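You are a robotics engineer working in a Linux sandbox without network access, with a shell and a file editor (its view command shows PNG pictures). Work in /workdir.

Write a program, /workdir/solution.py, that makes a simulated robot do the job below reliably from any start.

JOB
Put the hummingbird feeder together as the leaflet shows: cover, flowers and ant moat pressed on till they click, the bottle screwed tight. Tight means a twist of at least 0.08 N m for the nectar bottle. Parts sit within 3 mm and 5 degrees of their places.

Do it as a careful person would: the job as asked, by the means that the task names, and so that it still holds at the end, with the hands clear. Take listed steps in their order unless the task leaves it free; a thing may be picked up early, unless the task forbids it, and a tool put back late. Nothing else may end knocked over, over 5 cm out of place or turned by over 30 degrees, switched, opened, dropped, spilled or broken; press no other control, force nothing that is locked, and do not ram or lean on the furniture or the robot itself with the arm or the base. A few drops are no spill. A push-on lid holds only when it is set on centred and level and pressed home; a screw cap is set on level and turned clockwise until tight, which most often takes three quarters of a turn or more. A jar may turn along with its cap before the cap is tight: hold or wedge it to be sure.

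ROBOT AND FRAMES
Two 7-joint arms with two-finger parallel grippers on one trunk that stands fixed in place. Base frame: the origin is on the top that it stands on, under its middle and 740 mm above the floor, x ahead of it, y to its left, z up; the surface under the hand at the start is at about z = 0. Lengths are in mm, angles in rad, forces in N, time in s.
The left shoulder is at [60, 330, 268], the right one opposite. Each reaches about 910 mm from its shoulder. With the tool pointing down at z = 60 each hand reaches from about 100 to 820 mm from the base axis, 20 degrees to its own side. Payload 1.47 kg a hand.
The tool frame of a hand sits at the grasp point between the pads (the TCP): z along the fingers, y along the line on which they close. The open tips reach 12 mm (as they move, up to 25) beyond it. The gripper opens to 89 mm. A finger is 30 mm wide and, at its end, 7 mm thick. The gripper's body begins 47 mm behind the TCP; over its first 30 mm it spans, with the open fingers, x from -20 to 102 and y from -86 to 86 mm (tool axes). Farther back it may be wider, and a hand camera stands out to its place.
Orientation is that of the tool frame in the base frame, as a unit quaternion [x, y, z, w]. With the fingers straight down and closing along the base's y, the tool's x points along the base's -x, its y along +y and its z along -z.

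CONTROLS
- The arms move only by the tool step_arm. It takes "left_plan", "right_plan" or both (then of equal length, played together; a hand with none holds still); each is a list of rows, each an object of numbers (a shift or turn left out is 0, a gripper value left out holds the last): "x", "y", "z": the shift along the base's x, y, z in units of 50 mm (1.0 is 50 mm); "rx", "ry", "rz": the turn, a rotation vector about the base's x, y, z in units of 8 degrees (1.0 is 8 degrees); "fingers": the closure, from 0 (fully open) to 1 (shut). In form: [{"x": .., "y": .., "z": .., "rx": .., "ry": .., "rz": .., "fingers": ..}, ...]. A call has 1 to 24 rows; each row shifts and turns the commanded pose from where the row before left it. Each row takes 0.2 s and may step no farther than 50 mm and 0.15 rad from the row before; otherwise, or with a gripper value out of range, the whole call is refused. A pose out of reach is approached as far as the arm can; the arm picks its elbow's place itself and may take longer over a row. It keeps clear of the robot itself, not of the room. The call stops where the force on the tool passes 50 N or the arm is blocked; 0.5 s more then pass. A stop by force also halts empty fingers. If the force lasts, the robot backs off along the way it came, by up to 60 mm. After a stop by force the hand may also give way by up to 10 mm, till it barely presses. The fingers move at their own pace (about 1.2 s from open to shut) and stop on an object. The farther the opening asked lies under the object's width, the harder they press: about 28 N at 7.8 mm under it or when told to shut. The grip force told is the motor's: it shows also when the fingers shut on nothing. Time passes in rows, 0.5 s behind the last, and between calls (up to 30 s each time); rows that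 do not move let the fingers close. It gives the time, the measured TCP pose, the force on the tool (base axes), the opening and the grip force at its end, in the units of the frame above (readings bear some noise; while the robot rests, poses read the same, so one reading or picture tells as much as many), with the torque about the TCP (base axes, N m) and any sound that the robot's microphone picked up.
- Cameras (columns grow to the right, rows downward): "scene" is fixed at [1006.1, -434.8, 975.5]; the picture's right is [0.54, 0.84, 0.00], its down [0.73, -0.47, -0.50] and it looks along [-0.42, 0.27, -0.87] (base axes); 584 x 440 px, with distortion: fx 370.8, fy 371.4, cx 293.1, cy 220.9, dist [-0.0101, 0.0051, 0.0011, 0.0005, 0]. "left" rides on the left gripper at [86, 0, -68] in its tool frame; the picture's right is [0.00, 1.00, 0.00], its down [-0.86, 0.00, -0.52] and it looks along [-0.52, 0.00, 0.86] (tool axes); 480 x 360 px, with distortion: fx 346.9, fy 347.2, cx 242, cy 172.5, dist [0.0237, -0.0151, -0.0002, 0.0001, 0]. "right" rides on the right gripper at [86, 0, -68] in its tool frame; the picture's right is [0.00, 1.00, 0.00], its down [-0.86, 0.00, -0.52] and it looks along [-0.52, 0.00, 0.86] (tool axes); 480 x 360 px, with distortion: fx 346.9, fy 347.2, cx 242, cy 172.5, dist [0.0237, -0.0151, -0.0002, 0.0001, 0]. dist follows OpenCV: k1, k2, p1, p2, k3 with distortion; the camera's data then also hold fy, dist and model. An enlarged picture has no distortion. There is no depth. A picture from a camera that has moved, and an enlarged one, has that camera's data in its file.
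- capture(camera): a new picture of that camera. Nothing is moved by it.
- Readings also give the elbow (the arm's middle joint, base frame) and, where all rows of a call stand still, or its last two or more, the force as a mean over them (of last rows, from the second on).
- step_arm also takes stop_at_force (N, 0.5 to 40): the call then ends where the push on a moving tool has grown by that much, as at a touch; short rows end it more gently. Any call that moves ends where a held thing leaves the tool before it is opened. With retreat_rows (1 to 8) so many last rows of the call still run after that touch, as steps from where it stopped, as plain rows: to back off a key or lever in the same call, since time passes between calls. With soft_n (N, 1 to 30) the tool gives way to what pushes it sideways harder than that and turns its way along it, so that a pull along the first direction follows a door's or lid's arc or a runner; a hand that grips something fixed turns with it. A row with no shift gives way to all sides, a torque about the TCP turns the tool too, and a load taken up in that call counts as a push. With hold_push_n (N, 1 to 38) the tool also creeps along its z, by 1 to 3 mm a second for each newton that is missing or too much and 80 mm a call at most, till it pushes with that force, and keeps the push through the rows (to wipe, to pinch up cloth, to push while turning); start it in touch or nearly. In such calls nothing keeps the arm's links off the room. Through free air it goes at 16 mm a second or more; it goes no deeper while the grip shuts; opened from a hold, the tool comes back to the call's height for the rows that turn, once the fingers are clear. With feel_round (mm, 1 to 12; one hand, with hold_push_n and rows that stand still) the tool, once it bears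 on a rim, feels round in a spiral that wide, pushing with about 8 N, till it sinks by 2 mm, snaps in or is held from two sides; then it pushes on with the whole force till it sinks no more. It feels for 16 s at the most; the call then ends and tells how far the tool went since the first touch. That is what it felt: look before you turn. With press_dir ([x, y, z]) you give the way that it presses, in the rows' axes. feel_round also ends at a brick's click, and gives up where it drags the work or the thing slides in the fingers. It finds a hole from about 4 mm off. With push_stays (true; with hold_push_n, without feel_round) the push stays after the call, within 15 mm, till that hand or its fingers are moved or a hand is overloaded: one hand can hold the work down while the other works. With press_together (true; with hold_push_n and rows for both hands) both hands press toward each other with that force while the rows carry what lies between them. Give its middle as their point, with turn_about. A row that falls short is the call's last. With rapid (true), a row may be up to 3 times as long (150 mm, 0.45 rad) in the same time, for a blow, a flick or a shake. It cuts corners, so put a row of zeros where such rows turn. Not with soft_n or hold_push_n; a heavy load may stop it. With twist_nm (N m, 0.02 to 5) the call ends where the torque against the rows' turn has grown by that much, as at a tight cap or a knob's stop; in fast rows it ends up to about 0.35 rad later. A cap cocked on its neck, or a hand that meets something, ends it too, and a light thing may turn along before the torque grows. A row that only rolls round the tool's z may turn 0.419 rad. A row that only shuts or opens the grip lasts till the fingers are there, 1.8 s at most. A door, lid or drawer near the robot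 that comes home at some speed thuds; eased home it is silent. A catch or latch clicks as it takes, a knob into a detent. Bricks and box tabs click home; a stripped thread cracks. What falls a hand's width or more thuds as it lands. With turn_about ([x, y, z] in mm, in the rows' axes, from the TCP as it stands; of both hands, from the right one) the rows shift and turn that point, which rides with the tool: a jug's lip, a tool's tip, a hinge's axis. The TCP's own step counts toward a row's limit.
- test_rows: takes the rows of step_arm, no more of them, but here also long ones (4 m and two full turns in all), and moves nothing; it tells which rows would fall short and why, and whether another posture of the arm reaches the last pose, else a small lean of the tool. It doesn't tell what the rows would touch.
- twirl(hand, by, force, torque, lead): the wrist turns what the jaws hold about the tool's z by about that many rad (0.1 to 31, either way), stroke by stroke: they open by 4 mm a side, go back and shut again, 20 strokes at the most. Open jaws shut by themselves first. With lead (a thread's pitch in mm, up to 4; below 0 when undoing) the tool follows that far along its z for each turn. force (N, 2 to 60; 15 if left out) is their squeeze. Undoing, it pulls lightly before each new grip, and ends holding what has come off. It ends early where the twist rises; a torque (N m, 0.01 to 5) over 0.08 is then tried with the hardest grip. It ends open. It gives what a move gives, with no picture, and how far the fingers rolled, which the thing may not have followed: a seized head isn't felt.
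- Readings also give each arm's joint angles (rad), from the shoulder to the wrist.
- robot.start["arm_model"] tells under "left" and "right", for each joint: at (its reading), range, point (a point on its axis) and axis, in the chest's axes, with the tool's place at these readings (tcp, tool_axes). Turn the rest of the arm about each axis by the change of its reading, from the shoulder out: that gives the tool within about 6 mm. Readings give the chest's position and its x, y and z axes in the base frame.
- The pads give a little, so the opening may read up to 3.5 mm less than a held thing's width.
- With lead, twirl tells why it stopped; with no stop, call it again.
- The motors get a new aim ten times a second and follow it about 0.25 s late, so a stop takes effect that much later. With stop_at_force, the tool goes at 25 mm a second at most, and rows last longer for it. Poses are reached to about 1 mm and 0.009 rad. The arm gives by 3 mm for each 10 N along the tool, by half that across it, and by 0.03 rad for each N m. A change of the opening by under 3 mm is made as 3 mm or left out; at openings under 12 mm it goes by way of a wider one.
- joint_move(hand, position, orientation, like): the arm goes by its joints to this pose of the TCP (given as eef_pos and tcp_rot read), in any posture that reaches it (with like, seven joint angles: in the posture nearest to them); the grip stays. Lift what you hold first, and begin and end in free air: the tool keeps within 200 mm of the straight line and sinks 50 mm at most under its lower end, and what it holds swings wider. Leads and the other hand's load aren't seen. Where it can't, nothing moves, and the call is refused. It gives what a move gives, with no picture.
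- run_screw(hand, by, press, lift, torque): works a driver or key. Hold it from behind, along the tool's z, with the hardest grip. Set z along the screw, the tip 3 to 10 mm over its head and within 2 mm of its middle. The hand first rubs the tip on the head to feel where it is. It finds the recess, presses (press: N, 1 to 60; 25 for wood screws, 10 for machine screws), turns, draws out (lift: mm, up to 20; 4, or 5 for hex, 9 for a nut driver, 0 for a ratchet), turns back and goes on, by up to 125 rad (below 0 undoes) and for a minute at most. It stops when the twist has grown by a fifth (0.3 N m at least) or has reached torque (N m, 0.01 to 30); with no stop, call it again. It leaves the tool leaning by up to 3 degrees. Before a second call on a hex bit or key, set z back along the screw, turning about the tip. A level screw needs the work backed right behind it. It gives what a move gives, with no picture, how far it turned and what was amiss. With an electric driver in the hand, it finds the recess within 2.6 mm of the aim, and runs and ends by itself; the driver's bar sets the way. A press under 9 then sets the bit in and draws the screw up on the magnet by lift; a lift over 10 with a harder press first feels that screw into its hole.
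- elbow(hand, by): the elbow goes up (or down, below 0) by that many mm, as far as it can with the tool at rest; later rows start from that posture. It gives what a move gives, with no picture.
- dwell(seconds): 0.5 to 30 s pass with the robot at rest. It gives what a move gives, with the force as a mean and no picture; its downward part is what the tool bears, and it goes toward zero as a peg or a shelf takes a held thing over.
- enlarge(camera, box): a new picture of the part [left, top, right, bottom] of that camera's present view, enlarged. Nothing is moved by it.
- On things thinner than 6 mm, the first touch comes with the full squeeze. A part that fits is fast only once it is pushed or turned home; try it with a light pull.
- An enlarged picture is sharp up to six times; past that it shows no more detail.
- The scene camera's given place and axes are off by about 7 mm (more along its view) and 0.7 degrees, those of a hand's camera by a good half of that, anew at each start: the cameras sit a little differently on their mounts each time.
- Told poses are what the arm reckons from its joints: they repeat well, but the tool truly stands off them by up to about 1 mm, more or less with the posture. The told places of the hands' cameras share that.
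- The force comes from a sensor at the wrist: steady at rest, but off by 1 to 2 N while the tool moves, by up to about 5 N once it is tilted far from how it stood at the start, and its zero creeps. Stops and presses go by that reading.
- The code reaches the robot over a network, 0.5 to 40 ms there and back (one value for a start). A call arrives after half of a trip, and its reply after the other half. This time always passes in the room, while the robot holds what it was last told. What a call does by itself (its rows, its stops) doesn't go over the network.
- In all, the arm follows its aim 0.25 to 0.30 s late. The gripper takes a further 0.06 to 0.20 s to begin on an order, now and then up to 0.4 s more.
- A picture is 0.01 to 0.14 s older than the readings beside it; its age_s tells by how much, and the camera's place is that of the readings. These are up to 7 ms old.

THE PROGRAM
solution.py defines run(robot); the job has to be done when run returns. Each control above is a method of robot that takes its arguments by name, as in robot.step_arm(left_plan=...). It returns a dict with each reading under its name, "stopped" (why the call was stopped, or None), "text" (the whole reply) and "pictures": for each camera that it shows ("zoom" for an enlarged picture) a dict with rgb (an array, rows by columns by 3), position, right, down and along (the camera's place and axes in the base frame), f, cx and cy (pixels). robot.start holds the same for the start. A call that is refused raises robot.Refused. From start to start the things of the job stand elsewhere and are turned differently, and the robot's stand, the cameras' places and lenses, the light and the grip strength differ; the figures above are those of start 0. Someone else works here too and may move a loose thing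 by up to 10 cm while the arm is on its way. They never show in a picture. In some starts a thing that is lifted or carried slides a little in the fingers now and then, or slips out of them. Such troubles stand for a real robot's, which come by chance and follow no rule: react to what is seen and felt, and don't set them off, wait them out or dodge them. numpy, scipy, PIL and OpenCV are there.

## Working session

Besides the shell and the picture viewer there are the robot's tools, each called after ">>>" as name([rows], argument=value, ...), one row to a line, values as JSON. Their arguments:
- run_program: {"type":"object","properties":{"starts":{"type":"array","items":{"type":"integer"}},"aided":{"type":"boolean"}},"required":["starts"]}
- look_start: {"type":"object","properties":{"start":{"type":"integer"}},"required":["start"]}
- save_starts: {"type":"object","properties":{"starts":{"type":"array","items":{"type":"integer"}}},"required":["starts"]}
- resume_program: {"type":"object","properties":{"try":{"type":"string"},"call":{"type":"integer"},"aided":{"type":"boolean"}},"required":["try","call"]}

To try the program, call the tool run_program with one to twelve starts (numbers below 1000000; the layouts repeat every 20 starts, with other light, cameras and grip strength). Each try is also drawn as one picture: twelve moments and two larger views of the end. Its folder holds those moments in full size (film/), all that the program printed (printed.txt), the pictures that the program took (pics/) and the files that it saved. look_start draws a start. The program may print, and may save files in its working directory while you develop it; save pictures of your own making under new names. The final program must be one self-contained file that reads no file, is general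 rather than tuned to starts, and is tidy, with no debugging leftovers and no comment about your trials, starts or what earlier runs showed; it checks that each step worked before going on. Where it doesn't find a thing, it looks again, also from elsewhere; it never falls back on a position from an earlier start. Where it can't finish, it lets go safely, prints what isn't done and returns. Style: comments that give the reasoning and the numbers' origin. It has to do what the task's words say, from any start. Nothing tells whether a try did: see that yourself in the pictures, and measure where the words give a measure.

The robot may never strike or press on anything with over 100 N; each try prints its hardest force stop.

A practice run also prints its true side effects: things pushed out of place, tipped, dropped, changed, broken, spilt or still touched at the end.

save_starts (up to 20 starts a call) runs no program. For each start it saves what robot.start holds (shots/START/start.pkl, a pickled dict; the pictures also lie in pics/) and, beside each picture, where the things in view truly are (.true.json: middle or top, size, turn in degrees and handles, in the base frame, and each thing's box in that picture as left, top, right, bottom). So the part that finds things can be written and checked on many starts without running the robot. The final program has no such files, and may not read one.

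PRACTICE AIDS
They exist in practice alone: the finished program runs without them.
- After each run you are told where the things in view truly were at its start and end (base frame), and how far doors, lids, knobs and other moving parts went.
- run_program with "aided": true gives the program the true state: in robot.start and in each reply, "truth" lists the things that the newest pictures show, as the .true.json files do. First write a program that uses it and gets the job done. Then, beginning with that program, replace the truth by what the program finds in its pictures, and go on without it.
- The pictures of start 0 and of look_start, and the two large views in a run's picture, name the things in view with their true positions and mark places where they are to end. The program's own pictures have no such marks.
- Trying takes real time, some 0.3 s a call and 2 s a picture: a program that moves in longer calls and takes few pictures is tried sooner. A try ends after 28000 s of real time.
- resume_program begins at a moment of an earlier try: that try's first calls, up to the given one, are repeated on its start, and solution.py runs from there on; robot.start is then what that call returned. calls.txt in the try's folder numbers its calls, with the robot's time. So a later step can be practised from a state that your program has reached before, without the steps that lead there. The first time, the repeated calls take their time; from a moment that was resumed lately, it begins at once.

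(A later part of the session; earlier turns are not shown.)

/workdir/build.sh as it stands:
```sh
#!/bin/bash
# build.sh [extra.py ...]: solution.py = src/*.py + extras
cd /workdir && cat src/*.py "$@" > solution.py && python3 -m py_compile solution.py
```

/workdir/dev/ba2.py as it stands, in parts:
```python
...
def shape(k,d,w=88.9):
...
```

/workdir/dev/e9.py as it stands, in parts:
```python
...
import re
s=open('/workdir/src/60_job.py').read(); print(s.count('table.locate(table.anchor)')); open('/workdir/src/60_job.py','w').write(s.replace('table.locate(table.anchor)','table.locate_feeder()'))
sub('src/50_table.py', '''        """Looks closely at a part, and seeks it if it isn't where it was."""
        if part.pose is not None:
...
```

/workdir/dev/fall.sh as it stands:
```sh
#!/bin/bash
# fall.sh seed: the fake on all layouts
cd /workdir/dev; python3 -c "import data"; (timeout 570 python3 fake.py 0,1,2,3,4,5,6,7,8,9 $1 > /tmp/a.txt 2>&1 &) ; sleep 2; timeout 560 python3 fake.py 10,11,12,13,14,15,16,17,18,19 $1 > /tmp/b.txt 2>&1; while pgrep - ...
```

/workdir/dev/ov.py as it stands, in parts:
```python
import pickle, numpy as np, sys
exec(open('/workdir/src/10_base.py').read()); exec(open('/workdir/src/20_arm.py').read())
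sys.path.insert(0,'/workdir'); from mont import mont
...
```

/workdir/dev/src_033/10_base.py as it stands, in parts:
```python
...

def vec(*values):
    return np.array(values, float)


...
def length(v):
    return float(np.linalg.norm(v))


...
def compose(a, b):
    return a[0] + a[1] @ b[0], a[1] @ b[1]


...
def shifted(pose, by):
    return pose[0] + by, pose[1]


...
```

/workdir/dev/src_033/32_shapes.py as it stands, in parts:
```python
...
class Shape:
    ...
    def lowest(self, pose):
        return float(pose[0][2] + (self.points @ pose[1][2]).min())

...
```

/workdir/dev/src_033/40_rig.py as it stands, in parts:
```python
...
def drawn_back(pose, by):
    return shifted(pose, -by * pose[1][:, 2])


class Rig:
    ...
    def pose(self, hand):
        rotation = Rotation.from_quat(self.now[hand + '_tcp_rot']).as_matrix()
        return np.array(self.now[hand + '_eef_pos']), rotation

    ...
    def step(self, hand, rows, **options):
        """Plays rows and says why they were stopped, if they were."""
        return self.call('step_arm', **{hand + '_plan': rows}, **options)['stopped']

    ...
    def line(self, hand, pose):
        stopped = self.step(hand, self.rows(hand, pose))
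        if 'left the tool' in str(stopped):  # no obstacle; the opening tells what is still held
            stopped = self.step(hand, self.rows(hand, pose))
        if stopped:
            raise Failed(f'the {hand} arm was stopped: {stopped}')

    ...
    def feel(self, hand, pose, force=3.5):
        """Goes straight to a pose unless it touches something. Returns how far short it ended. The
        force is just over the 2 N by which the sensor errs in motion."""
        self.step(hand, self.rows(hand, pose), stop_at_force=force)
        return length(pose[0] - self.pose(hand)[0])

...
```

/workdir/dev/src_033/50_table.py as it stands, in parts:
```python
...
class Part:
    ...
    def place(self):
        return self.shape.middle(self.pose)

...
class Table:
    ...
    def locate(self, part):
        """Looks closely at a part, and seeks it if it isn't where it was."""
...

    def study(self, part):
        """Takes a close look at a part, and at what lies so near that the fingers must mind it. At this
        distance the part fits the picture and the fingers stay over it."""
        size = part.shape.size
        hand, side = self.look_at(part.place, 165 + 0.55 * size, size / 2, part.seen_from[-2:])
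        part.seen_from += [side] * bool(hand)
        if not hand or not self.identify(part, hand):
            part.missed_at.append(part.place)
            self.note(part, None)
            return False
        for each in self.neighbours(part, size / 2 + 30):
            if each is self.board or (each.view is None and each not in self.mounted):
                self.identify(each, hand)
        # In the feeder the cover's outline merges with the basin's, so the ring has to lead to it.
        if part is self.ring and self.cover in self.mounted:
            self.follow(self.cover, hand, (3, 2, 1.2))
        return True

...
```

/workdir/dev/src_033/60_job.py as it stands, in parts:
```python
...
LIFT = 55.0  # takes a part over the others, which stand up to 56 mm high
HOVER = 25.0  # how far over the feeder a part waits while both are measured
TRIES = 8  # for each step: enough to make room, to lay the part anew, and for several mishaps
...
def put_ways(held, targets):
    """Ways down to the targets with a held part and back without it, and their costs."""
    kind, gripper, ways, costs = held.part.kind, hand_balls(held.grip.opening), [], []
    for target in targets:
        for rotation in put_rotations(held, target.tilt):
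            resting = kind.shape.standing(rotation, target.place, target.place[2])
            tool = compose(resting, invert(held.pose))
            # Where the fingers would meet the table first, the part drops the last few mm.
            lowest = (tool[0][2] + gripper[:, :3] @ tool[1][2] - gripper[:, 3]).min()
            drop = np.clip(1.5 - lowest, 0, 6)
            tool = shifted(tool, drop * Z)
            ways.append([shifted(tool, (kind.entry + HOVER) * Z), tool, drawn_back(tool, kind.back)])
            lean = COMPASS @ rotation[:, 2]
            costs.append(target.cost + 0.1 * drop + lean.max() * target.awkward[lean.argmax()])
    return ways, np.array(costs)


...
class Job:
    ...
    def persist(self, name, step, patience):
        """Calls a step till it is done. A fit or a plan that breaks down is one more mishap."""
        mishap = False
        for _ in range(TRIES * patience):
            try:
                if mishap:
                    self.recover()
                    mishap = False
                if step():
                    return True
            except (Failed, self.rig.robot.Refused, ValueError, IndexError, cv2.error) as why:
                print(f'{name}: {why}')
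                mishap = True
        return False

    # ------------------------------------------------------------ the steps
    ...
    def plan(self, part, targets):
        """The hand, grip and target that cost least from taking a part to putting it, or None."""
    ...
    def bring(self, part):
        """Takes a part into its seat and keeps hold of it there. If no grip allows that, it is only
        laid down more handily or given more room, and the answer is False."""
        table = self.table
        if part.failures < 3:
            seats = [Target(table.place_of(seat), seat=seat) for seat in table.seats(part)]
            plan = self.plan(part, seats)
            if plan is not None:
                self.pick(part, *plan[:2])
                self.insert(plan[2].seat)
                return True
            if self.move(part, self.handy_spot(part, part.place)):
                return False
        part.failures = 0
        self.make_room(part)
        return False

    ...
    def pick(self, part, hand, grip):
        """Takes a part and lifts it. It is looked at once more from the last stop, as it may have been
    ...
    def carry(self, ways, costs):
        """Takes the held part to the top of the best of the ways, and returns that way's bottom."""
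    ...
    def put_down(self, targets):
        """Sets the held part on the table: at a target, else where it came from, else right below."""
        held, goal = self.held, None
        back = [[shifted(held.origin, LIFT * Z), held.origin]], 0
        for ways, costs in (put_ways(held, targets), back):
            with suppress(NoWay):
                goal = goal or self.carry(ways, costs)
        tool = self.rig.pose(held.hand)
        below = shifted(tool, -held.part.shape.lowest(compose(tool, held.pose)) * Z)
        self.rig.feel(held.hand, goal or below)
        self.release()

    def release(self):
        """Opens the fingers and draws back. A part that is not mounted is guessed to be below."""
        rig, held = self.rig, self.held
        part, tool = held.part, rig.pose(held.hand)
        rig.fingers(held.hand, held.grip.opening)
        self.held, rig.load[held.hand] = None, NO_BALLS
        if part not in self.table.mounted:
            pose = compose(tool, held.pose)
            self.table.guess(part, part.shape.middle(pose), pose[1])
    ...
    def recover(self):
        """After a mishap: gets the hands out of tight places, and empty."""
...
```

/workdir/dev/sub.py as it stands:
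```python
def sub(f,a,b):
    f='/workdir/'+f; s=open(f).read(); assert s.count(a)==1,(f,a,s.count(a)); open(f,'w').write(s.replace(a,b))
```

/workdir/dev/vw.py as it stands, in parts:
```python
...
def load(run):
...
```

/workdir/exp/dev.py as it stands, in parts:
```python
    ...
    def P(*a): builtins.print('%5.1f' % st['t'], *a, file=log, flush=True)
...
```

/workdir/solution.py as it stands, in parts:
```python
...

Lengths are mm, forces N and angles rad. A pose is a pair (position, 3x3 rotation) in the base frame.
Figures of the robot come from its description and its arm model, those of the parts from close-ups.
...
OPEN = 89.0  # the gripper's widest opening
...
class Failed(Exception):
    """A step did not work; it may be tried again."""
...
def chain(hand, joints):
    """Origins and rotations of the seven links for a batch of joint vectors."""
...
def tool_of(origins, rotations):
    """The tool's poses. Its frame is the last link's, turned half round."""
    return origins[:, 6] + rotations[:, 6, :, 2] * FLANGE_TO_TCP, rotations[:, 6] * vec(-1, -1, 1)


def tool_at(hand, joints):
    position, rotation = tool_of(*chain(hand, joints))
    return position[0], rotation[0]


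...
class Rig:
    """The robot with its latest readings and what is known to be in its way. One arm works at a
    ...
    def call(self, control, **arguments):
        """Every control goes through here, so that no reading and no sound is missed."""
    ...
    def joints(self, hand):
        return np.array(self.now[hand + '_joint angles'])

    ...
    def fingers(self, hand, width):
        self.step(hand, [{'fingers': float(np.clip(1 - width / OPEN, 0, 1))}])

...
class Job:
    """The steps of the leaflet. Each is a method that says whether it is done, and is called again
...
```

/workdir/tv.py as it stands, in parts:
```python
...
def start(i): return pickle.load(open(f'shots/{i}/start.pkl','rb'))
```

```bash
cd /workdir && awk '$1>375 && $1<425' runs/032_start32/log.txt | grep -v "joint_move\|dwell" | cut -c1-150; for f in runs/03[2-5]_*/log.txt; do echo -n "$(grep -c 'dwell' $f) "; done
```

```text
375.3   #302 fingers<pick<bring r [ 269.8 -330.2  558.1] tilt 0 F [ 0.6  0.2 -0.3] Tz 0.0 w 70.6 q7 -0.01   
379.6 SEE confirm moat v79 [ 159.  -412.2   27.6] tilt 0.0 low -0.4 share 1.00 err [-1.  -0.2 -0.4] tilt 0 
380.4   #305 line<pick<bring r [ 193.9 -407.1   74.2] tilt 46 F [1.3 0.4 0. ] Tz 0.05 w 70.6 q7 2.89   
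382.8   #306 feel<pick<bring r [ 162.1 -411.    42.1] tilt 46 F [1.1 0.7 0. ] Tz 0.08 w 70.6 q7 2.95   
384.7   #307 fingers<pick<bring r [ 162.7 -411.6   42.3] tilt 46 F [0.9 0.3 0.5] Tz 0.06 w 55.4 q7 2.96   
385.7   #308 line<lift<pick r [ 162.1 -411.    97.5] tilt 46 F [ 1.2  1.1 -0.5] Tz 0.11 w 55.4 q7 2.70   
385.7 HAND moat v80 d [-0.9 -0.1 -0.6] [-0.   0.1 -0. ] share 1.00 err [-1.1 -0.6 -0.4] tilt 0 
389.8 HAND moat v81 d [ 6.7  0.2 -3.5] [ 0.1 -2.8 -0.3] share 0.88 err [-0.9 -3.2  7.3] tilt 0 
389.8 SEE follow cover v82 [ 321.1 -226.1   45. ] tilt 0.0 low 30.0 share 0.00 err [-1.9  3.9 -0. ] tilt 0 LOW
391.9 SEE follow cover v84 [ 322.6 -230.1   45.6] tilt 0.0 low 30.6 share 0.99 err [-0.4 -0.1  0.6] tilt 0 
391.9 SEE follow bottle v85 [ 322.2 -230.1  104.5] tilt 0.0 low 44.5 share 0.94 err [-0.8 -0.1 -0.5] tilt 0 
394.2 HAND moat v86 d [-3.9  0.4  0.3] [ -0.9 -12.4  -3.9] share 0.99 err [-1.2 -0.7  4.5] tilt 3 
396.4   #323 feel<lower<insert r [ 321.7 -223.9  214.1] tilt 61 F [ 0.8  0.6 -0.9] Tz -0.13 w 55.4 q7 2.72   
397.4   #324 feel<lower<insert r [ 322.9 -223.7  210.8] tilt 61 F [ 0.2  0.5 -0.1] Tz -0.07 w 55.4 q7 2.71  STOP stopped in row 1 (right hand): the fo
398.2   #325 line<lower<insert r [ 322.2 -224.5  218.9] tilt 61 F [ 0.6  0.3 -1.1] Tz -0.09 w 55.4 q7 2.70   
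400.0   #327 line<lower<insert r [ 321.6 -223.9  226.3] tilt 61 F [ 0.7  0.3 -1.4] Tz -0.11 w 55.4 q7 2.69   
400.0 HAND moat v87 d [-1.7 -0.2  0.7] [-0.  -0.4  0.3] share 0.84 err [-1.   0.5  2.5] tilt 15 
400.0 SEE follow cover v88 [ 322.2 -230.1   45. ] tilt 0.0 low 30.0 share 0.00 err [-0.8 -0.1  0. ] tilt 0 LOW
401.8 SEE follow cover v90 [ 322.4 -230.1   45.5] tilt 0.0 low 30.5 share 0.95 err [-0.6 -0.1  0.5] tilt 0 
401.8 SEE follow bottle v91 [ 322.8 -230.3  104.5] tilt 0.1 low 44.5 share 0.97 err [-0.2 -0.3 -0.5] tilt 0 
403.3 HAND moat v92 d [-1.8 -0.6  0.3] [0.  0.1 0.2] share 0.85 err [-1.2  0.9  2.5] tilt 16 
405.6   #337 feel<lower<insert r [ 319.5 -225.7  216.3] tilt 61 F [ 0.7  0.7 -0.9] Tz -0.15 w 55.4 q7 2.58   
406.8   #338 feel<lower<insert r [ 320.8 -225.5  210.8] tilt 61 F [ 0.4  0.1 -0.4] Tz -0.13 w 55.4 q7 2.59  STOP stopped in row 1 (right hand): the fo
407.7   #339 feel<lower<insert r [ 320.6 -225.3  210.8] tilt 61 F [ 0.5  0.2 -0.5] Tz -0.12 w 55.4 q7 2.59  STOP stopped in row 1 (right hand): the fo
408.4   #340 line<lower<insert r [ 320.5 -226.3  218.5] tilt 61 F [ 1.   0.5 -1.5] Tz -0.18 w 55.4 q7 2.57   
410.4   #342 line<lower<insert r [ 319.2 -225.4  228.8] tilt 61 F [ 1.   0.2 -1.4] Tz -0.16 w 55.4 q7 2.55   
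410.4 HAND moat v93 d [-1.9 -0.4  0.6] [ 0.  -0.2  0.4] share 0.84 err [-0.2  0.7  2.7] tilt 15 
410.4 SEE follow cover v94 [ 322.7 -230.3   45. ] tilt 0.0 low 30.0 share 0.00 err [-0.3 -0.3  0. ] tilt 0 LOW
412.9 SEE follow cover v96 [ 322.2 -229.1   45.5] tilt 0.0 low 30.5 share 0.98 err [-0.8  0.9  0.5] tilt 0 
412.9 SEE follow bottle v97 [ 322.4 -229.5  104.5] tilt 0.0 low 44.5 share 0.95 err [-0.6  0.5 -0.5] tilt 0 
415.9 HAND moat v98 d [-1.2 -0.3 -0.5] [0.  0.  0.2] share 0.87 err [-0.9  1.5  3.1] tilt 15 
418.1   #354 feel<lower<insert r [ 322.9 -225.3  214.2] tilt 61 F [ 0.8  0.2 -1.2] Tz -0.15 w 55.4 q7 2.58   
419.3   #355 feel<lower<insert r [ 323.  -224.8  210.7] tilt 61 F [ 0.7  0.1 -0.5] Tz -0.15 w 55.4 q7 2.58  STOP stopped in row 1 (right hand): the fo
420.0   #356 line<lower<insert r [ 323.  -225.3  218.8] tilt 61 F [ 1.   0.2 -1.2] Tz -0.17 w 55.4 q7 2.56   
421.8   #358 line<lower<insert r [ 322.1 -224.8  227.2] tilt 61 F [ 0.9  0.2 -1.3] Tz -0.16 w 55.4 q7 2.55   
421.8 HAND moat v99 d [-2.3 -0.7  1.2] [ 0.3 -3.   1. ] share 0.88 err [-0.  -0.   1.4] tilt 15 
421.8 SEE follow cover v100 [ 322.4 -229.5   45. ] tilt 0.0 low 30.0 share 0.00 err [-0.6  0.5  0. ] tilt 0 LOW
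424.5 SEE follow cover v102 [ 322.4 -229.2   45.5] tilt 0.0 low 30.4 share 0.99 err [-0.6  0.8  0.5] tilt 0 
424.5 SEE follow bottle v103 [ 322.5 -229.6  104.5] tilt 0.0 low 44.5 share 0.97 err [-0.5  0.4 -0.5] tilt 0 
18 8 8 10 10 12 8 9 16 8 10 8 8 11 9 9 8 9 12 8 8 9 10 8 9 8 5 10 9 8 8 8 8 8 8 8 
```

```bash
cd /workdir && export PYTHONPATH=dev:$PYTHONPATH && python3 - <<'E'
from sub import sub
sub('src/10_base.py','''def vec(*values):''','''class Blocked(Failed):
    """Something unknown was touched at a place."""

    def __init__(self, why, place):
        super().__init__(why)
        self.place = place


def vec(*values):''')
sub('src/60_job.py','''            ways.append([shifted(tool, (kind.entry + HOVER) * Z), tool, drawn_back(tool, kind.back)])
''','''            # The way down goes by touch, so it begins over all that may have been moved there.
            rise = max(kind.entry + HOVER, LIFT + 5 - target.place[2])
            ways.append([shifted(tool, rise * Z), tool, drawn_back(tool, kind.back)])
''')
sub('src/60_job.py','''        mishap = False
        for _ in range(TRIES * patience):
            try:
                if mishap:
                    self.recover()
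                    mishap = False
                if step():
                    return True
            except (Failed, self.rig.robot.Refused, ValueError, IndexError, cv2.error) as why:
                print(f'{name}: {why}')
                mishap = True
        return False
''','''        mishap = None
        for _ in range(TRIES * patience):
            try:
                if mishap:
                    self.recover()
                if isinstance(mishap, Blocked):
                    self.table.look_round(mishap.place)
                mishap = None
                if step():
                    return True
            except (Failed, self.rig.robot.Refused, ValueError, IndexError, cv2.error) as why:
                print(f'{name}: {why}')
                mishap = why
        return False
''')
sub('src/60_job.py','''            self.pick(part, *plan[:2])
            self.put_down(targets)
            part.laid_at.append(place)
''','''            self.pick(part, *plan[:2])
            part.laid_at.append(place)
            self.put_down(targets)
''')
sub('src/60_job.py','''        """Sets the held part on the table: at a target, else where it came from, else right below."""
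        held, goal = self.held, None
        back = [[shifted(held.origin, LIFT * Z), held.origin]], 0
        for ways, costs in (put_ways(held, targets), back):
            with suppress(NoWay):
                goal = goal or self.carry(ways, costs)
        tool = self.rig.pose(held.hand)
        below = shifted(tool, -held.part.shape.lowest(compose(tool, held.pose)) * Z)
        self.rig.feel(held.hand, goal or below)
        self.release()
''','''        """Sets the held part on the table: at a target, else where it came from, else right below.
        Touching 10 mm too high, it may be on another part, and would be left perched there."""
        rig, held, taken = self.rig, self.held, None
        back = [[shifted(held.origin, LIFT * Z), held.origin]], 0
        for ways, costs in (put_ways(held, targets), back):
            with suppress(NoWay):
                goal = self.carry(ways, costs)
                top = rig.pose(held.hand)
                if rig.feel(held.hand, goal) < 10 or taken:
                    break
                taken = Blocked(f'the {held.part.name} met something on its way down', goal[0])
                rig.line(held.hand, top)
        else:
            tool = rig.pose(held.hand)
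            rig.feel(held.hand, shifted(tool, -held.part.shape.lowest(compose(tool, held.pose)) * Z))
        self.release()
        if taken:
            raise taken
''')
sub('src/50_table.py','''    def study(self, part):''','''    def look_round(self, place):
        """Looks anew at the loose parts that someone may have moved to a place, by up to 100 mm."""
        for part in self.parts:
            if (part.pose is not None and part not in self.mounted and part is not self.board
                    and length((part.place - place)[:2]) < 130 + part.shape.size / 2):
                self.locate(part)

    def study(self, part):''')
E
grep -h -B4 -A0 "left the tool\|slipped out" runs/02[6-7]_*/log.txt runs/03[0-5]_*/log.txt | grep -v "PRINT.*stopped" | grep "#\|slipped\|^--" | cut -c1-125 | head -90
```

```text
257.5   #219 feel<pick<move l [324.1 344.6  41.1] tilt 15 F [0.1 0.1 0. ] Tz 0.0 w 72.1 q7 -1.55   
259.5   #220 fingers<pick<move l [323.9 344.6  41.3] tilt 15 F [0.2 0.  0.2] Tz -0.02 w 53.2 q7 -1.55   
260.6   #221 line<lift<pick l [324.4 344.7  96.2] tilt 15 F [ 0.3  0.  -0.4] Tz -0.02 w 53.2 q7 -1.55   
262.4   #223 leg<reach<carry l [420.7 139.1 149.7] tilt 14 F [ 0.2 -0.3  0.4] Tz 0.0 w 20.0 q7 -1.24  STOP stopped (left hand
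--
 95.8   #86 feel<pick<bring r [ 401.7 -244.1   39.8] tilt 0 F [ 0.3 -0.1  0.1] Tz 0.01 w 49.9 q7 -0.01   
 97.0   #87 fingers<pick<bring r [ 401.4 -244.1   39.2] tilt 0 F [0.1 0.  0.1] Tz 0.01 w 38.7 q7 -0.01   
 98.1   #88 line<lift<pick r [ 401.6 -244.3   93.8] tilt 0 F [0.  0.  0.2] Tz 0.01 w 38.4 q7 0.00   
 99.1   #90 leg<reach<carry r [ 402.  -244.3   94. ] tilt 0 F [ 0.1 -0.2 -0.2] Tz 0.01 w 0.0 q7 0.00  STOP stopped (right han
--
114.7   #100 line<pick<bring l [ 405.9 -250.2   83.1] tilt 0 F [0.2 0.5 0. ] Tz 0.0 w 49.9 q7 1.82   
117.1   #101 feel<pick<bring l [ 406.2 -249.7   38.5] tilt 0 F [0.3 0.5 0. ] Tz 0.0 w 49.9 q7 1.82   
118.8   #102 fingers<pick<bring l [ 406.  -249.8   39.3] tilt 0 F [0.1 0.6 0.1] Tz 0.01 w 38.7 q7 1.82   
120.0   #103 line<lift<pick l [ 406.3 -250.1   94.6] tilt 0 F [0.4 0.5 0.1] Tz 0.0 w 14.7 q7 1.83  STOP stopped in row 2 (lef
120.8   #104 line<lift<pick l [ 406.1 -250.2   94.1] tilt 0 F [ 0.2  0.5 -0.1] Tz 0.0 w 0.0 q7 1.82   
120.8 PRINT the cover: the cover slipped out
--
 87.2   #73 feel<pick<bring r [862.8 -12.4  40.9] tilt 57 F [-0.2 -0.3  0.5] Tz 0.06 w 49.9 q7 0.61   
 88.6   #74 fingers<pick<bring r [862.9 -12.9  40.8] tilt 57 F [-0.4 -0.4  0.5] Tz 0.06 w 37.6 q7 0.61   
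 90.5   #75 line<lift<pick r [863.8 -13.8  96.8] tilt 57 F [-0.3 -0.3 -0.1] Tz 0.07 w 37.6 q7 0.56   
 93.2   #77 joint_move<leg<reach r [695.2 -39.7 219.4] tilt 27 F [-0.3  0.4  0.9] Tz 0.03 w 0.0 q7 1.38  STOP stopped (right 
--
236.7   #215 fingers<pick<move l [852.9 294.   34.9] tilt 25 F [-0.4 -0.4  0.5] Tz 0.03 w 52.8 q7 -0.96   
237.9   #216 line<lift<pick l [853.  293.7  89.1] tilt 25 F [-0.3 -0.3  0. ] Tz 0.02 w 52.8 q7 -0.94   
239.1   #218 joint_move<leg<reach l [853.7 293.6 130.9] tilt 25 F [-0.4 -0.5 -0.1] Tz 0.03 w 52.8 q7 -0.93   
241.8   #219 joint_move<leg<reach l [722.8 198.1 114.3] tilt 25 F [-0.4 -1.2  0.3] Tz 0.05 w 14.8 q7 0.64  STOP stopped (left
--
127.2   #120 feel<pick<bring l [394.  519.9  40.5] tilt 14 F [ 0.   0.  -0.1] Tz 0.0 w 25.2 q7 1.95   
128.6   #121 fingers<pick<bring l [394.  519.9  40.5] tilt 14 F [ 0.3  0.2 -0.1] Tz 0.01 w 14.1 q7 1.95   
129.8   #122 line<lift<pick l [394.4 519.2  95.7] tilt 14 F [0.4 0.4 0.1] Tz 0.0 w 14.1 q7 2.15   
131.8   #124 joint_move<leg<reach l [452.5 285.2 103.4] tilt 13 F [-0.1 -4.4  0.6] Tz 0.08 w 0.0 q7 1.83  STOP stopped (left 
--
122.8   #100 joint_move<leg<reach l [382.2 157.2 187.6] tilt 1 F [0.1 0.1 0.2] Tz 0.01 w 88.8 q7 -2.69   
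125.0   #102 joint_move<leg<reach l [249.4 421.3 557.8] tilt 0 F [ 0.2 -0.1 -0.2] Tz 0.0 w 88.8 q7 -2.68   
126.7   #103 joint_move<leg<leg r [ 509.8 -195.   388.1] tilt 14 F [-0.3  0.1 -0.6] Tz -0.01 w 11.6 q7 1.98   
127.3   #104 joint_move<leg<leg r [ 509.8 -195.2  388. ] tilt 14 F [-0.1  0.1 -0.5] Tz -0.01 w 0.0 q7 1.98  STOP stopped (rig
--
145.5   #118 feel<pick<bring r [ 573.3 -164.5   42.1] tilt 23 F [-0.7  1.1 -0.7] Tz -0.03 w 49.6 q7 -1.86   
146.9   #119 fingers<pick<bring r [ 573.8 -164.8   42.1] tilt 23 F [-0.4  0.3 -0.3] Tz -0.02 w 38.8 q7 -1.86   
148.0   #120 line<lift<pick r [ 573.8 -164.5   96.8] tilt 23 F [-0.3  0.1 -1.2] Tz -0.02 w 38.8 q7 -1.73   
149.7   #122 joint_move<leg<reach r [422.1 134.1 147. ] tilt 23 F [-0.1  0.2 -0.5] Tz -0.01 w 0.0 q7 -1.50  STOP stopped (rig
--
168.9   #161 feel<pick<bring l [417.6 145.5  40.8] tilt 14 F [ 0.1 -0.2 -0.3] Tz 0.01 w 24.5 q7 0.02   
170.3   #162 fingers<pick<bring l [417.6 145.7  40.8] tilt 14 F [-0.2 -0.3 -0.4] Tz 0.0 w 13.7 q7 0.02   
171.3   #163 line<lift<pick l [417.6 146.1  95.6] tilt 14 F [ 0.  -0.6 -0.2] Tz -0.02 w 13.7 q7 0.02   
172.7   #165 joint_move<leg<reach l [394.3 139.3 104.3] tilt 14 F [-0.8 -2.4  0.2] Tz -0.05 w 0.0 q7 0.12  STOP stopped (left
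--
347.7   #312 feel<pick<bring r [329.8  50.7  34. ] tilt 27 F [-0.4  0.3 -0.1] Tz 0.0 w 25.2 q7 1.81   stops so far: 1, the ha
349.0   #313 fingers<pick<bring r [329.7  50.7  33.9] tilt 27 F [-0.4 -0.1  0.1] Tz 0.0 w 14.0 q7 1.81   stops so far: 1, the
350.1   #314 line<lift<pick r [329.3  50.7  89.6] tilt 27 F [-0.3  0.3  0.7] Tz -0.01 w 14.0 q7 0.87   stops so far: 1, the h
352.7   #316 joint_move<leg<reach r [382.  180.3 105.9] tilt 5 F [-2.6  2.6 -0.2] Tz 0.05 w 0.0 q7 0.60  STOP stopped (right 
--
121.7   #106 line<pick<bring r [ 400.2 -244.6   83.5] tilt 0 F [ 0.1  0.  -0.1] Tz 0.03 w 50.2 q7 -0.01   
124.1   #107 feel<pick<bring r [ 399.5 -244.7   39.7] tilt 0 F [-0.1  0.1  0.1] Tz 0.02 w 50.2 q7 0.00   
125.2   #108 fingers<pick<bring r [ 399.3 -244.8   39.7] tilt 0 F [-1.  -0.3  2.3] Tz 0.08 w 38.9 q7 0.00   
126.5   #109 line<lift<pick r [ 400.2 -244.7   94.5] tilt 0 F [-0.1  0.3 -0.2] Tz 0.02 w 5.9 q7 -0.01  STOP stopped in row 2 
127.2   #110 line<lift<pick r [ 399.4 -245.    94.7] tilt 0 F [0. 0. 0.] Tz 0.02 w 0.0 q7 -0.01   
127.2 PRINT the cover: the cover slipped out
--
104.0   #89 feel<pick<bring l [ 173.6 -178.6   43. ] tilt 23 F [ 0.8 -0.2 -0.1] Tz -0.02 w 50.3 q7 -1.12   
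105.9   #90 fingers<pick<bring l [ 174.  -178.1   43.5] tilt 22 F [ 0.4 -0.4 -0.1] Tz -0.03 w 38.6 q7 -1.13   
107.0   #91 line<lift<pick l [ 173.7 -177.7   97.4] tilt 22 F [ 0.3 -0.6 -0.9] Tz -0.03 w 38.6 q7 -1.21   
107.8   #93 joint_move<leg<reach l [ 173.9 -178.1   98.2] tilt 22 F [ 0.6 -0.3 -0.2] Tz -0.02 w 1.2 q7 -1.21  STOP stopped (l
--
113.3   #101 feel<pick<bring r [ 142.6 -120.8   55. ] tilt 22 F [ 0.2 -1.2  0. ] Tz -0.06 w 24.9 q7 0.39   
114.7   #102 fingers<pick<bring r [ 142.7 -120.9   55. ] tilt 22 F [ 0.3 -1.  -0.1] Tz -0.07 w 14.0 q7 0.38   
115.7   #103 line<lift<pick r [ 141.8 -120.8  110.3] tilt 22 F [ 0.3 -0.9 -0.2] Tz -0.07 w 14.0 q7 0.42   
117.5   #105 joint_move<leg<reach r [ 325.4 -103.1  135.8] tilt 26 F [ 1.  -1.8 -0.4] Tz -0.12 w 0.0 q7 0.45  STOP stopped (r
--
203.1   #179 feel<pick<bring l [ -32.6 -161.1   41.1] tilt 14 F [-0.5  0.   0. ] Tz 0.01 w 24.8 q7 -1.66   
204.4   #180 fingers<pick<bring l [ -32.7 -161.    41.1] tilt 14 F [-0.3  0.1 -0.1] Tz 0.01 w 13.6 q7 -1.66   
205.5   #181 line<lift<pick l [ -32.8 -160.1   95.9] tilt 14 F [-0.1  0.1 -0.2] Tz 0.01 w 13.6 q7 -1.72   
209.5   #183 joint_move<leg<reach l [143.8 -97.6 126.8] tilt 9 F [6.  1.4 0.8] Tz -0.04 w 0.0 q7 -1.63  STOP stopped (left ha
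--
221.8   #192 feel<pick<move l [ 181.9 -185.6   35.5] tilt 6 F [-0.2 -0.2 -0.1] Tz 0.0 w 40.8 q7 -2.09   
223.1   #193 fingers<pick<move l [ 182.2 -185.6   35.5] tilt 6 F [-0.1  0.1 -0.1] Tz 0.0 w 28.8 q7 -2.09   
224.3   #194 line<lift<pick l [ 181.6 -184.9   91.4] tilt 6 F [-0.2  0.  -0.2] Tz -0.01 w 28.8 q7 -2.12   
226.7   #196 joint_move<leg<reach l [ 223.9 -210.7   72.2] tilt 6 F [-0.2  0.2 -0.3] Tz 0.0 w 0.0 q7 -1.27  STOP stopped (lef
--
247.5   #217 fingers<pick<bring l [665.7 179.4  29.5] tilt 42 F [-0.9  0.4  1.3] Tz -0.08 w 53.6 q7 -2.14   
248.5   #218 line<lift<pick l [666.  179.2  84.3] tilt 42 F [-1.1  0.4  0.7] Tz -0.09 w 52.8 q7 -2.06   
250.2   #220 joint_move<leg<reach l [666.1 179.1  84.3] tilt 42 F [-0.9  0.4  0.9] Tz -0.1 w 0.0 q7 -2.06  STOP stopped (left
--
256.5   #233 feel<pick<bring l [234.6  43.2  32.6] tilt 30 F [ 0.1  0.  -0.5] Tz -0.01 w 71.9 q7 -2.40   
258.4   #234 fingers<pick<bring l [234.6  43.2  32.7] tilt 30 F [ 0.2 -0.1 -0.5] Tz -0.01 w 53.1 q7 -2.40   
259.4   #235 line<lift<pick l [234.7  44.   86.9] tilt 30 F [ 0.4  0.  -1. ] Tz -0.01 w 52.8 q7 -2.17   
260.1   #237 joint_move<leg<reach l [234.2  43.2  87.2] tilt 30 F [ 0.4 -0.4 -0.2] Tz 0.01 w 31.3 q7 -2.17  STOP stopped (lef
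--
126.8   #119 feel<pick<bring l [374.1 493.6  41. ] tilt 15 F [-0.3  0.1  0.3] Tz -0.01 w 24.8 q7 1.60   
128.2   #120 fingers<pick<bring l [374.2 493.6  41.1] tilt 15 F [-0.2  0.1  0.3] Tz -0.01 w 13.9 q7 1.60   
```

```bash
cd /workdir && export PYTHONPATH=dev:$PYTHONPATH && cat runs/036_start100/pics/000_scene.json | head -c 400; echo; cat > exp/stress.py <<'E'


# ---- practice layer: lets parts go in mid-carry, to try the recovery
CAP = 1150
def _stress():
    G = globals(); old_carry, old_leg, old_init = Job.carry, Rig.leg, Job.__init__; st = dict(on=None)
    def init(self, robot):
        old_init(self, robot); at = np.array(robot.start['pictures']['scene']['position'], float)
        st['rng'] = rng = np.random.default_rng(int(abs(at).sum() * 1000)); st['job'] = self
        st['left'] = dict(ring=rng.random() < .4, cover=rng.random() < .5, flower=3, bottle=rng.random() < .6, moat=rng.random() < .6, basin=rng.random() < .3)
        if any(length(at - p) < 0.3 for p in PLAIN): st['left'] = dict.fromkeys(st['left'], 0)
    def carry(self, ways, costs):
        name = self.held.part.name
        if st['left'][name] and st['rng'].random() < (.55 if name == 'flower' else 1):
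            st['left'][name] -= 1; st['on'] = st['rng'].uniform(0, 1); st['goal'] = ways[0][0][0]
            st['far'] = length((self.rig.pose(self.held.hand)[0] - st['goal'])[:2])
        try: return old_carry(self, ways, costs)
        finally: st['on'] = None
    def leg(self, hand, joints, splits=3):
        job = st['job']
        if st['on'] is not None and job.held and job.held.hand == hand:
            Q = np.linspace(self.joints(hand), joints, 40); P = tool_of(*chain(hand, Q))[0]
            left = np.linalg.norm((P - st['goal'])[:, :2], axis=1); want = max(st['far'] * (1 - st['on']), st['far'] - 350)
            k = np.flatnonzero(left <= want + 15)
            if len(k):
                st['on'] = None; k = k[0]; a = max(np.r_[0, np.flatnonzero(np.linalg.norm(P[:k + 1] - P[k], axis=1) > 60)])
                if a: old_leg(self, hand, Q[a])
                b = min(np.r_[39, k + np.flatnonzero(np.linalg.norm(P[k:] - P[k], axis=1) > 40)])
                rows = [dict(r, fingers=float(1 - (job.held.width + 8) / OPEN)) for r in self.rows(hand, tool_at(hand, Q[b]))]
                self.step(hand, rows); self.fingers(hand, job.held.width + 8); self.call('dwell', seconds=0.5)
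                print('DROP', job.held.part.name, self.pose(hand)[0].round()); self.fingers(hand, 0)
                raise Failed('forced drop')
        return old_leg(self, hand, joints, splits)
    Job.__init__, Job.carry, Rig.leg = init, carry, leg
PLAIN = []
E
python3 - <<'E'
import json
p=json.load(open('/workdir/runs/036_start100/pics/000_scene.json'))['position']
s=open('/workdir/exp/stress.py').read().replace('PLAIN = []\n',f'PLAIN = [vec(*{p})]\n_stress()\n'); open('/workdir/exp/stress.py','w').write(s)
E
./build.sh exp/dev.py exp/stress.py && tail -3 solution.py && timeout 580 dev/fall.sh 3 | cut -c1-150
```

```text
{"position": [-161.9, -311.7, 959.3], "right": [0.3938, -0.9192, 0.0], "down": [-0.772, -0.3308, -0.5427], "along": [0.4989, 0.2138, -0.8399], "f": 396.6, "cx": 293.1, "cy": 220.9, "fy": 397.2, "dist": [-0.0101, 0.0051, 0.0011, 0.0005, 0], "model": "radial", "age_s": 0.097}
    Job.__init__, Job.carry, Rig.leg = init, carry, leg
PLAIN = [vec(*[-161.9, -311.7, 959.3])]
_stress()
0 t=408 cpu=20 site=[460. -60.] bas~r0/0.0 rin>r0 cov>r40 flo>l14 flo>l14 floX flo~l124/NoneR flo~r88/0.9 flo~r88/0.9 flo>r14 flo>r14 botX bot~l112/No
1 t=322 cpu=7 site=[ 450. -144.] rin>r0 cov>r57 flo>r14 flo>r14 flo>r29 flo>r14 bot>l60 moa>l0 OK
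2 t=317 cpu=5 site=[220. -60.] bas~r0/0.0 rin>r0 cov>l0 flo>l14 flo>l14 flo>l14 flo>l14 bot>l46 moa>l0 OK
3 t=366 cpu=21 site=[ 385. -225.] bas~r0/0.0 rin>r0 cov>r23 flo>r14 flo>l14 flo>l14 flo>l43 botX bot~l90/NoneR bot>l46 moa>l0 OK
4 t=330 cpu=7 site=[370. 180.] bas~r0/0.0 rin>r0 cov>r0 flo>r29 flo>l14 flo>l29 flo>l14 botX bot~l90/None bot>l60 moa>l0 OK
5 t=335 cpu=7 site=[190. 150.] bas~r0/0.0 rin>r0 cov>r23 flo>l29 flo>l14 flo>l14 flo>l14 botX bot~l69/None bot>l46 moa>l0 OK
6 t=298 cpu=6 site=[325. 225.] bas~l0/0.0 rin>l0 cov>l23 flo>l29 flo>l14 flo>l14 flo>l14 bot>l60 moa>l0 OK
7 t=310 cpu=7 site=[253. 237.] rin>r0 cov>r0 flo>l14 flo>l14 flo>l29 flo>l29 botX bot~l90/None bot>l60 moa>l0 OK
8 t=305 cpu=6 site=[476. -63.] rin>l0 cov>l0 floX flo~l124/0.9 flo>l14 flo>l29 flo>l14 flo>l14 bot>l46 moa>l23 OK
9 t=309 cpu=6 site=[340. 165.] bas~r0/0.0 rin>r0 cov>l0 flo>l29 flo>l14 flo>l14 flo>l14 bot>l46 moa>l0 OK
10 t=296 cpu=6 site=[413. 233.] rin>l0 cov>l0 flo>l14 flo>l14 flo>l14 flo>l14 botX bot~l90/None bot>l60 moa>l0 OK
11 t=293 cpu=7 site=[422. 135.] rin>r0 cov>r0 flo>r14 flo>r14 flo>r14 flo>l14 bot>l46 moa>r0 OK
12 t=367 cpu=14 site=[ 295. -225.] bas~r0/0.0 rin>r0 cov>r23 floX flo~l14/0R flo>l14 flo~l29/0R flo>l14 flo>l14 flo>l14 bot>r46 "the bottle: the right
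13 t=361 cpu=7 site=[325. 210.] bas~l0/0.0 rin>l0 cov>l0 flo>l14 flo>l14 floX flo~l88/0.9 flo>l14 flo>l14 botX bot~l90/None bot>l60 moa>r23 OK
14 t=325 cpu=7 site=[295. 195.] bas~r0/0.0 rin>r0 cov>r0 flo>l14 flo>l14 flo>l14 flo>l14 botX bot~l69/None bot>l46 moa>l23 OK
15 t=395 cpu=12 site=[235.  30.] bas~r0/0.0 rin>r0 cov>r23 flo>r14 floX flo~l98/NoneR flo>l14 flo>l14 flo~l124/None flo~r124/0.9 flo>r14 botX bot~l69/
16 t=382 cpu=31 site=[385.  75.] bas~r0/0.0 rin>r0 cov>r57 flo>l14 flo>l14 flo>l14 flo>l14 botX bot~r112/None bot~r90/None bot>r46 moa>r0 OK
17 t=304 cpu=6 site=[355. 165.] bas~r0/0.0 rin>r0 cov>r0 flo>l14 flo>l43 flo>l14 flo>l14 bot>l60 moa>l0 OK
18 t=332 cpu=7 site=[500. -70.] rin>r0 cov>r57 flo>r14 flo>r14 flo>r14 flo>l14 botX bot~r90/None bot>r60 moa>r0 OK
19 t=338 cpu=8 site=[325. 195.] bas~r0/0.0 rin>r0 cov>r0 bot~l90/None flo>l14 flo>l14 flo>l14 flo>l43 bot>l60 moa>l0 OK
```

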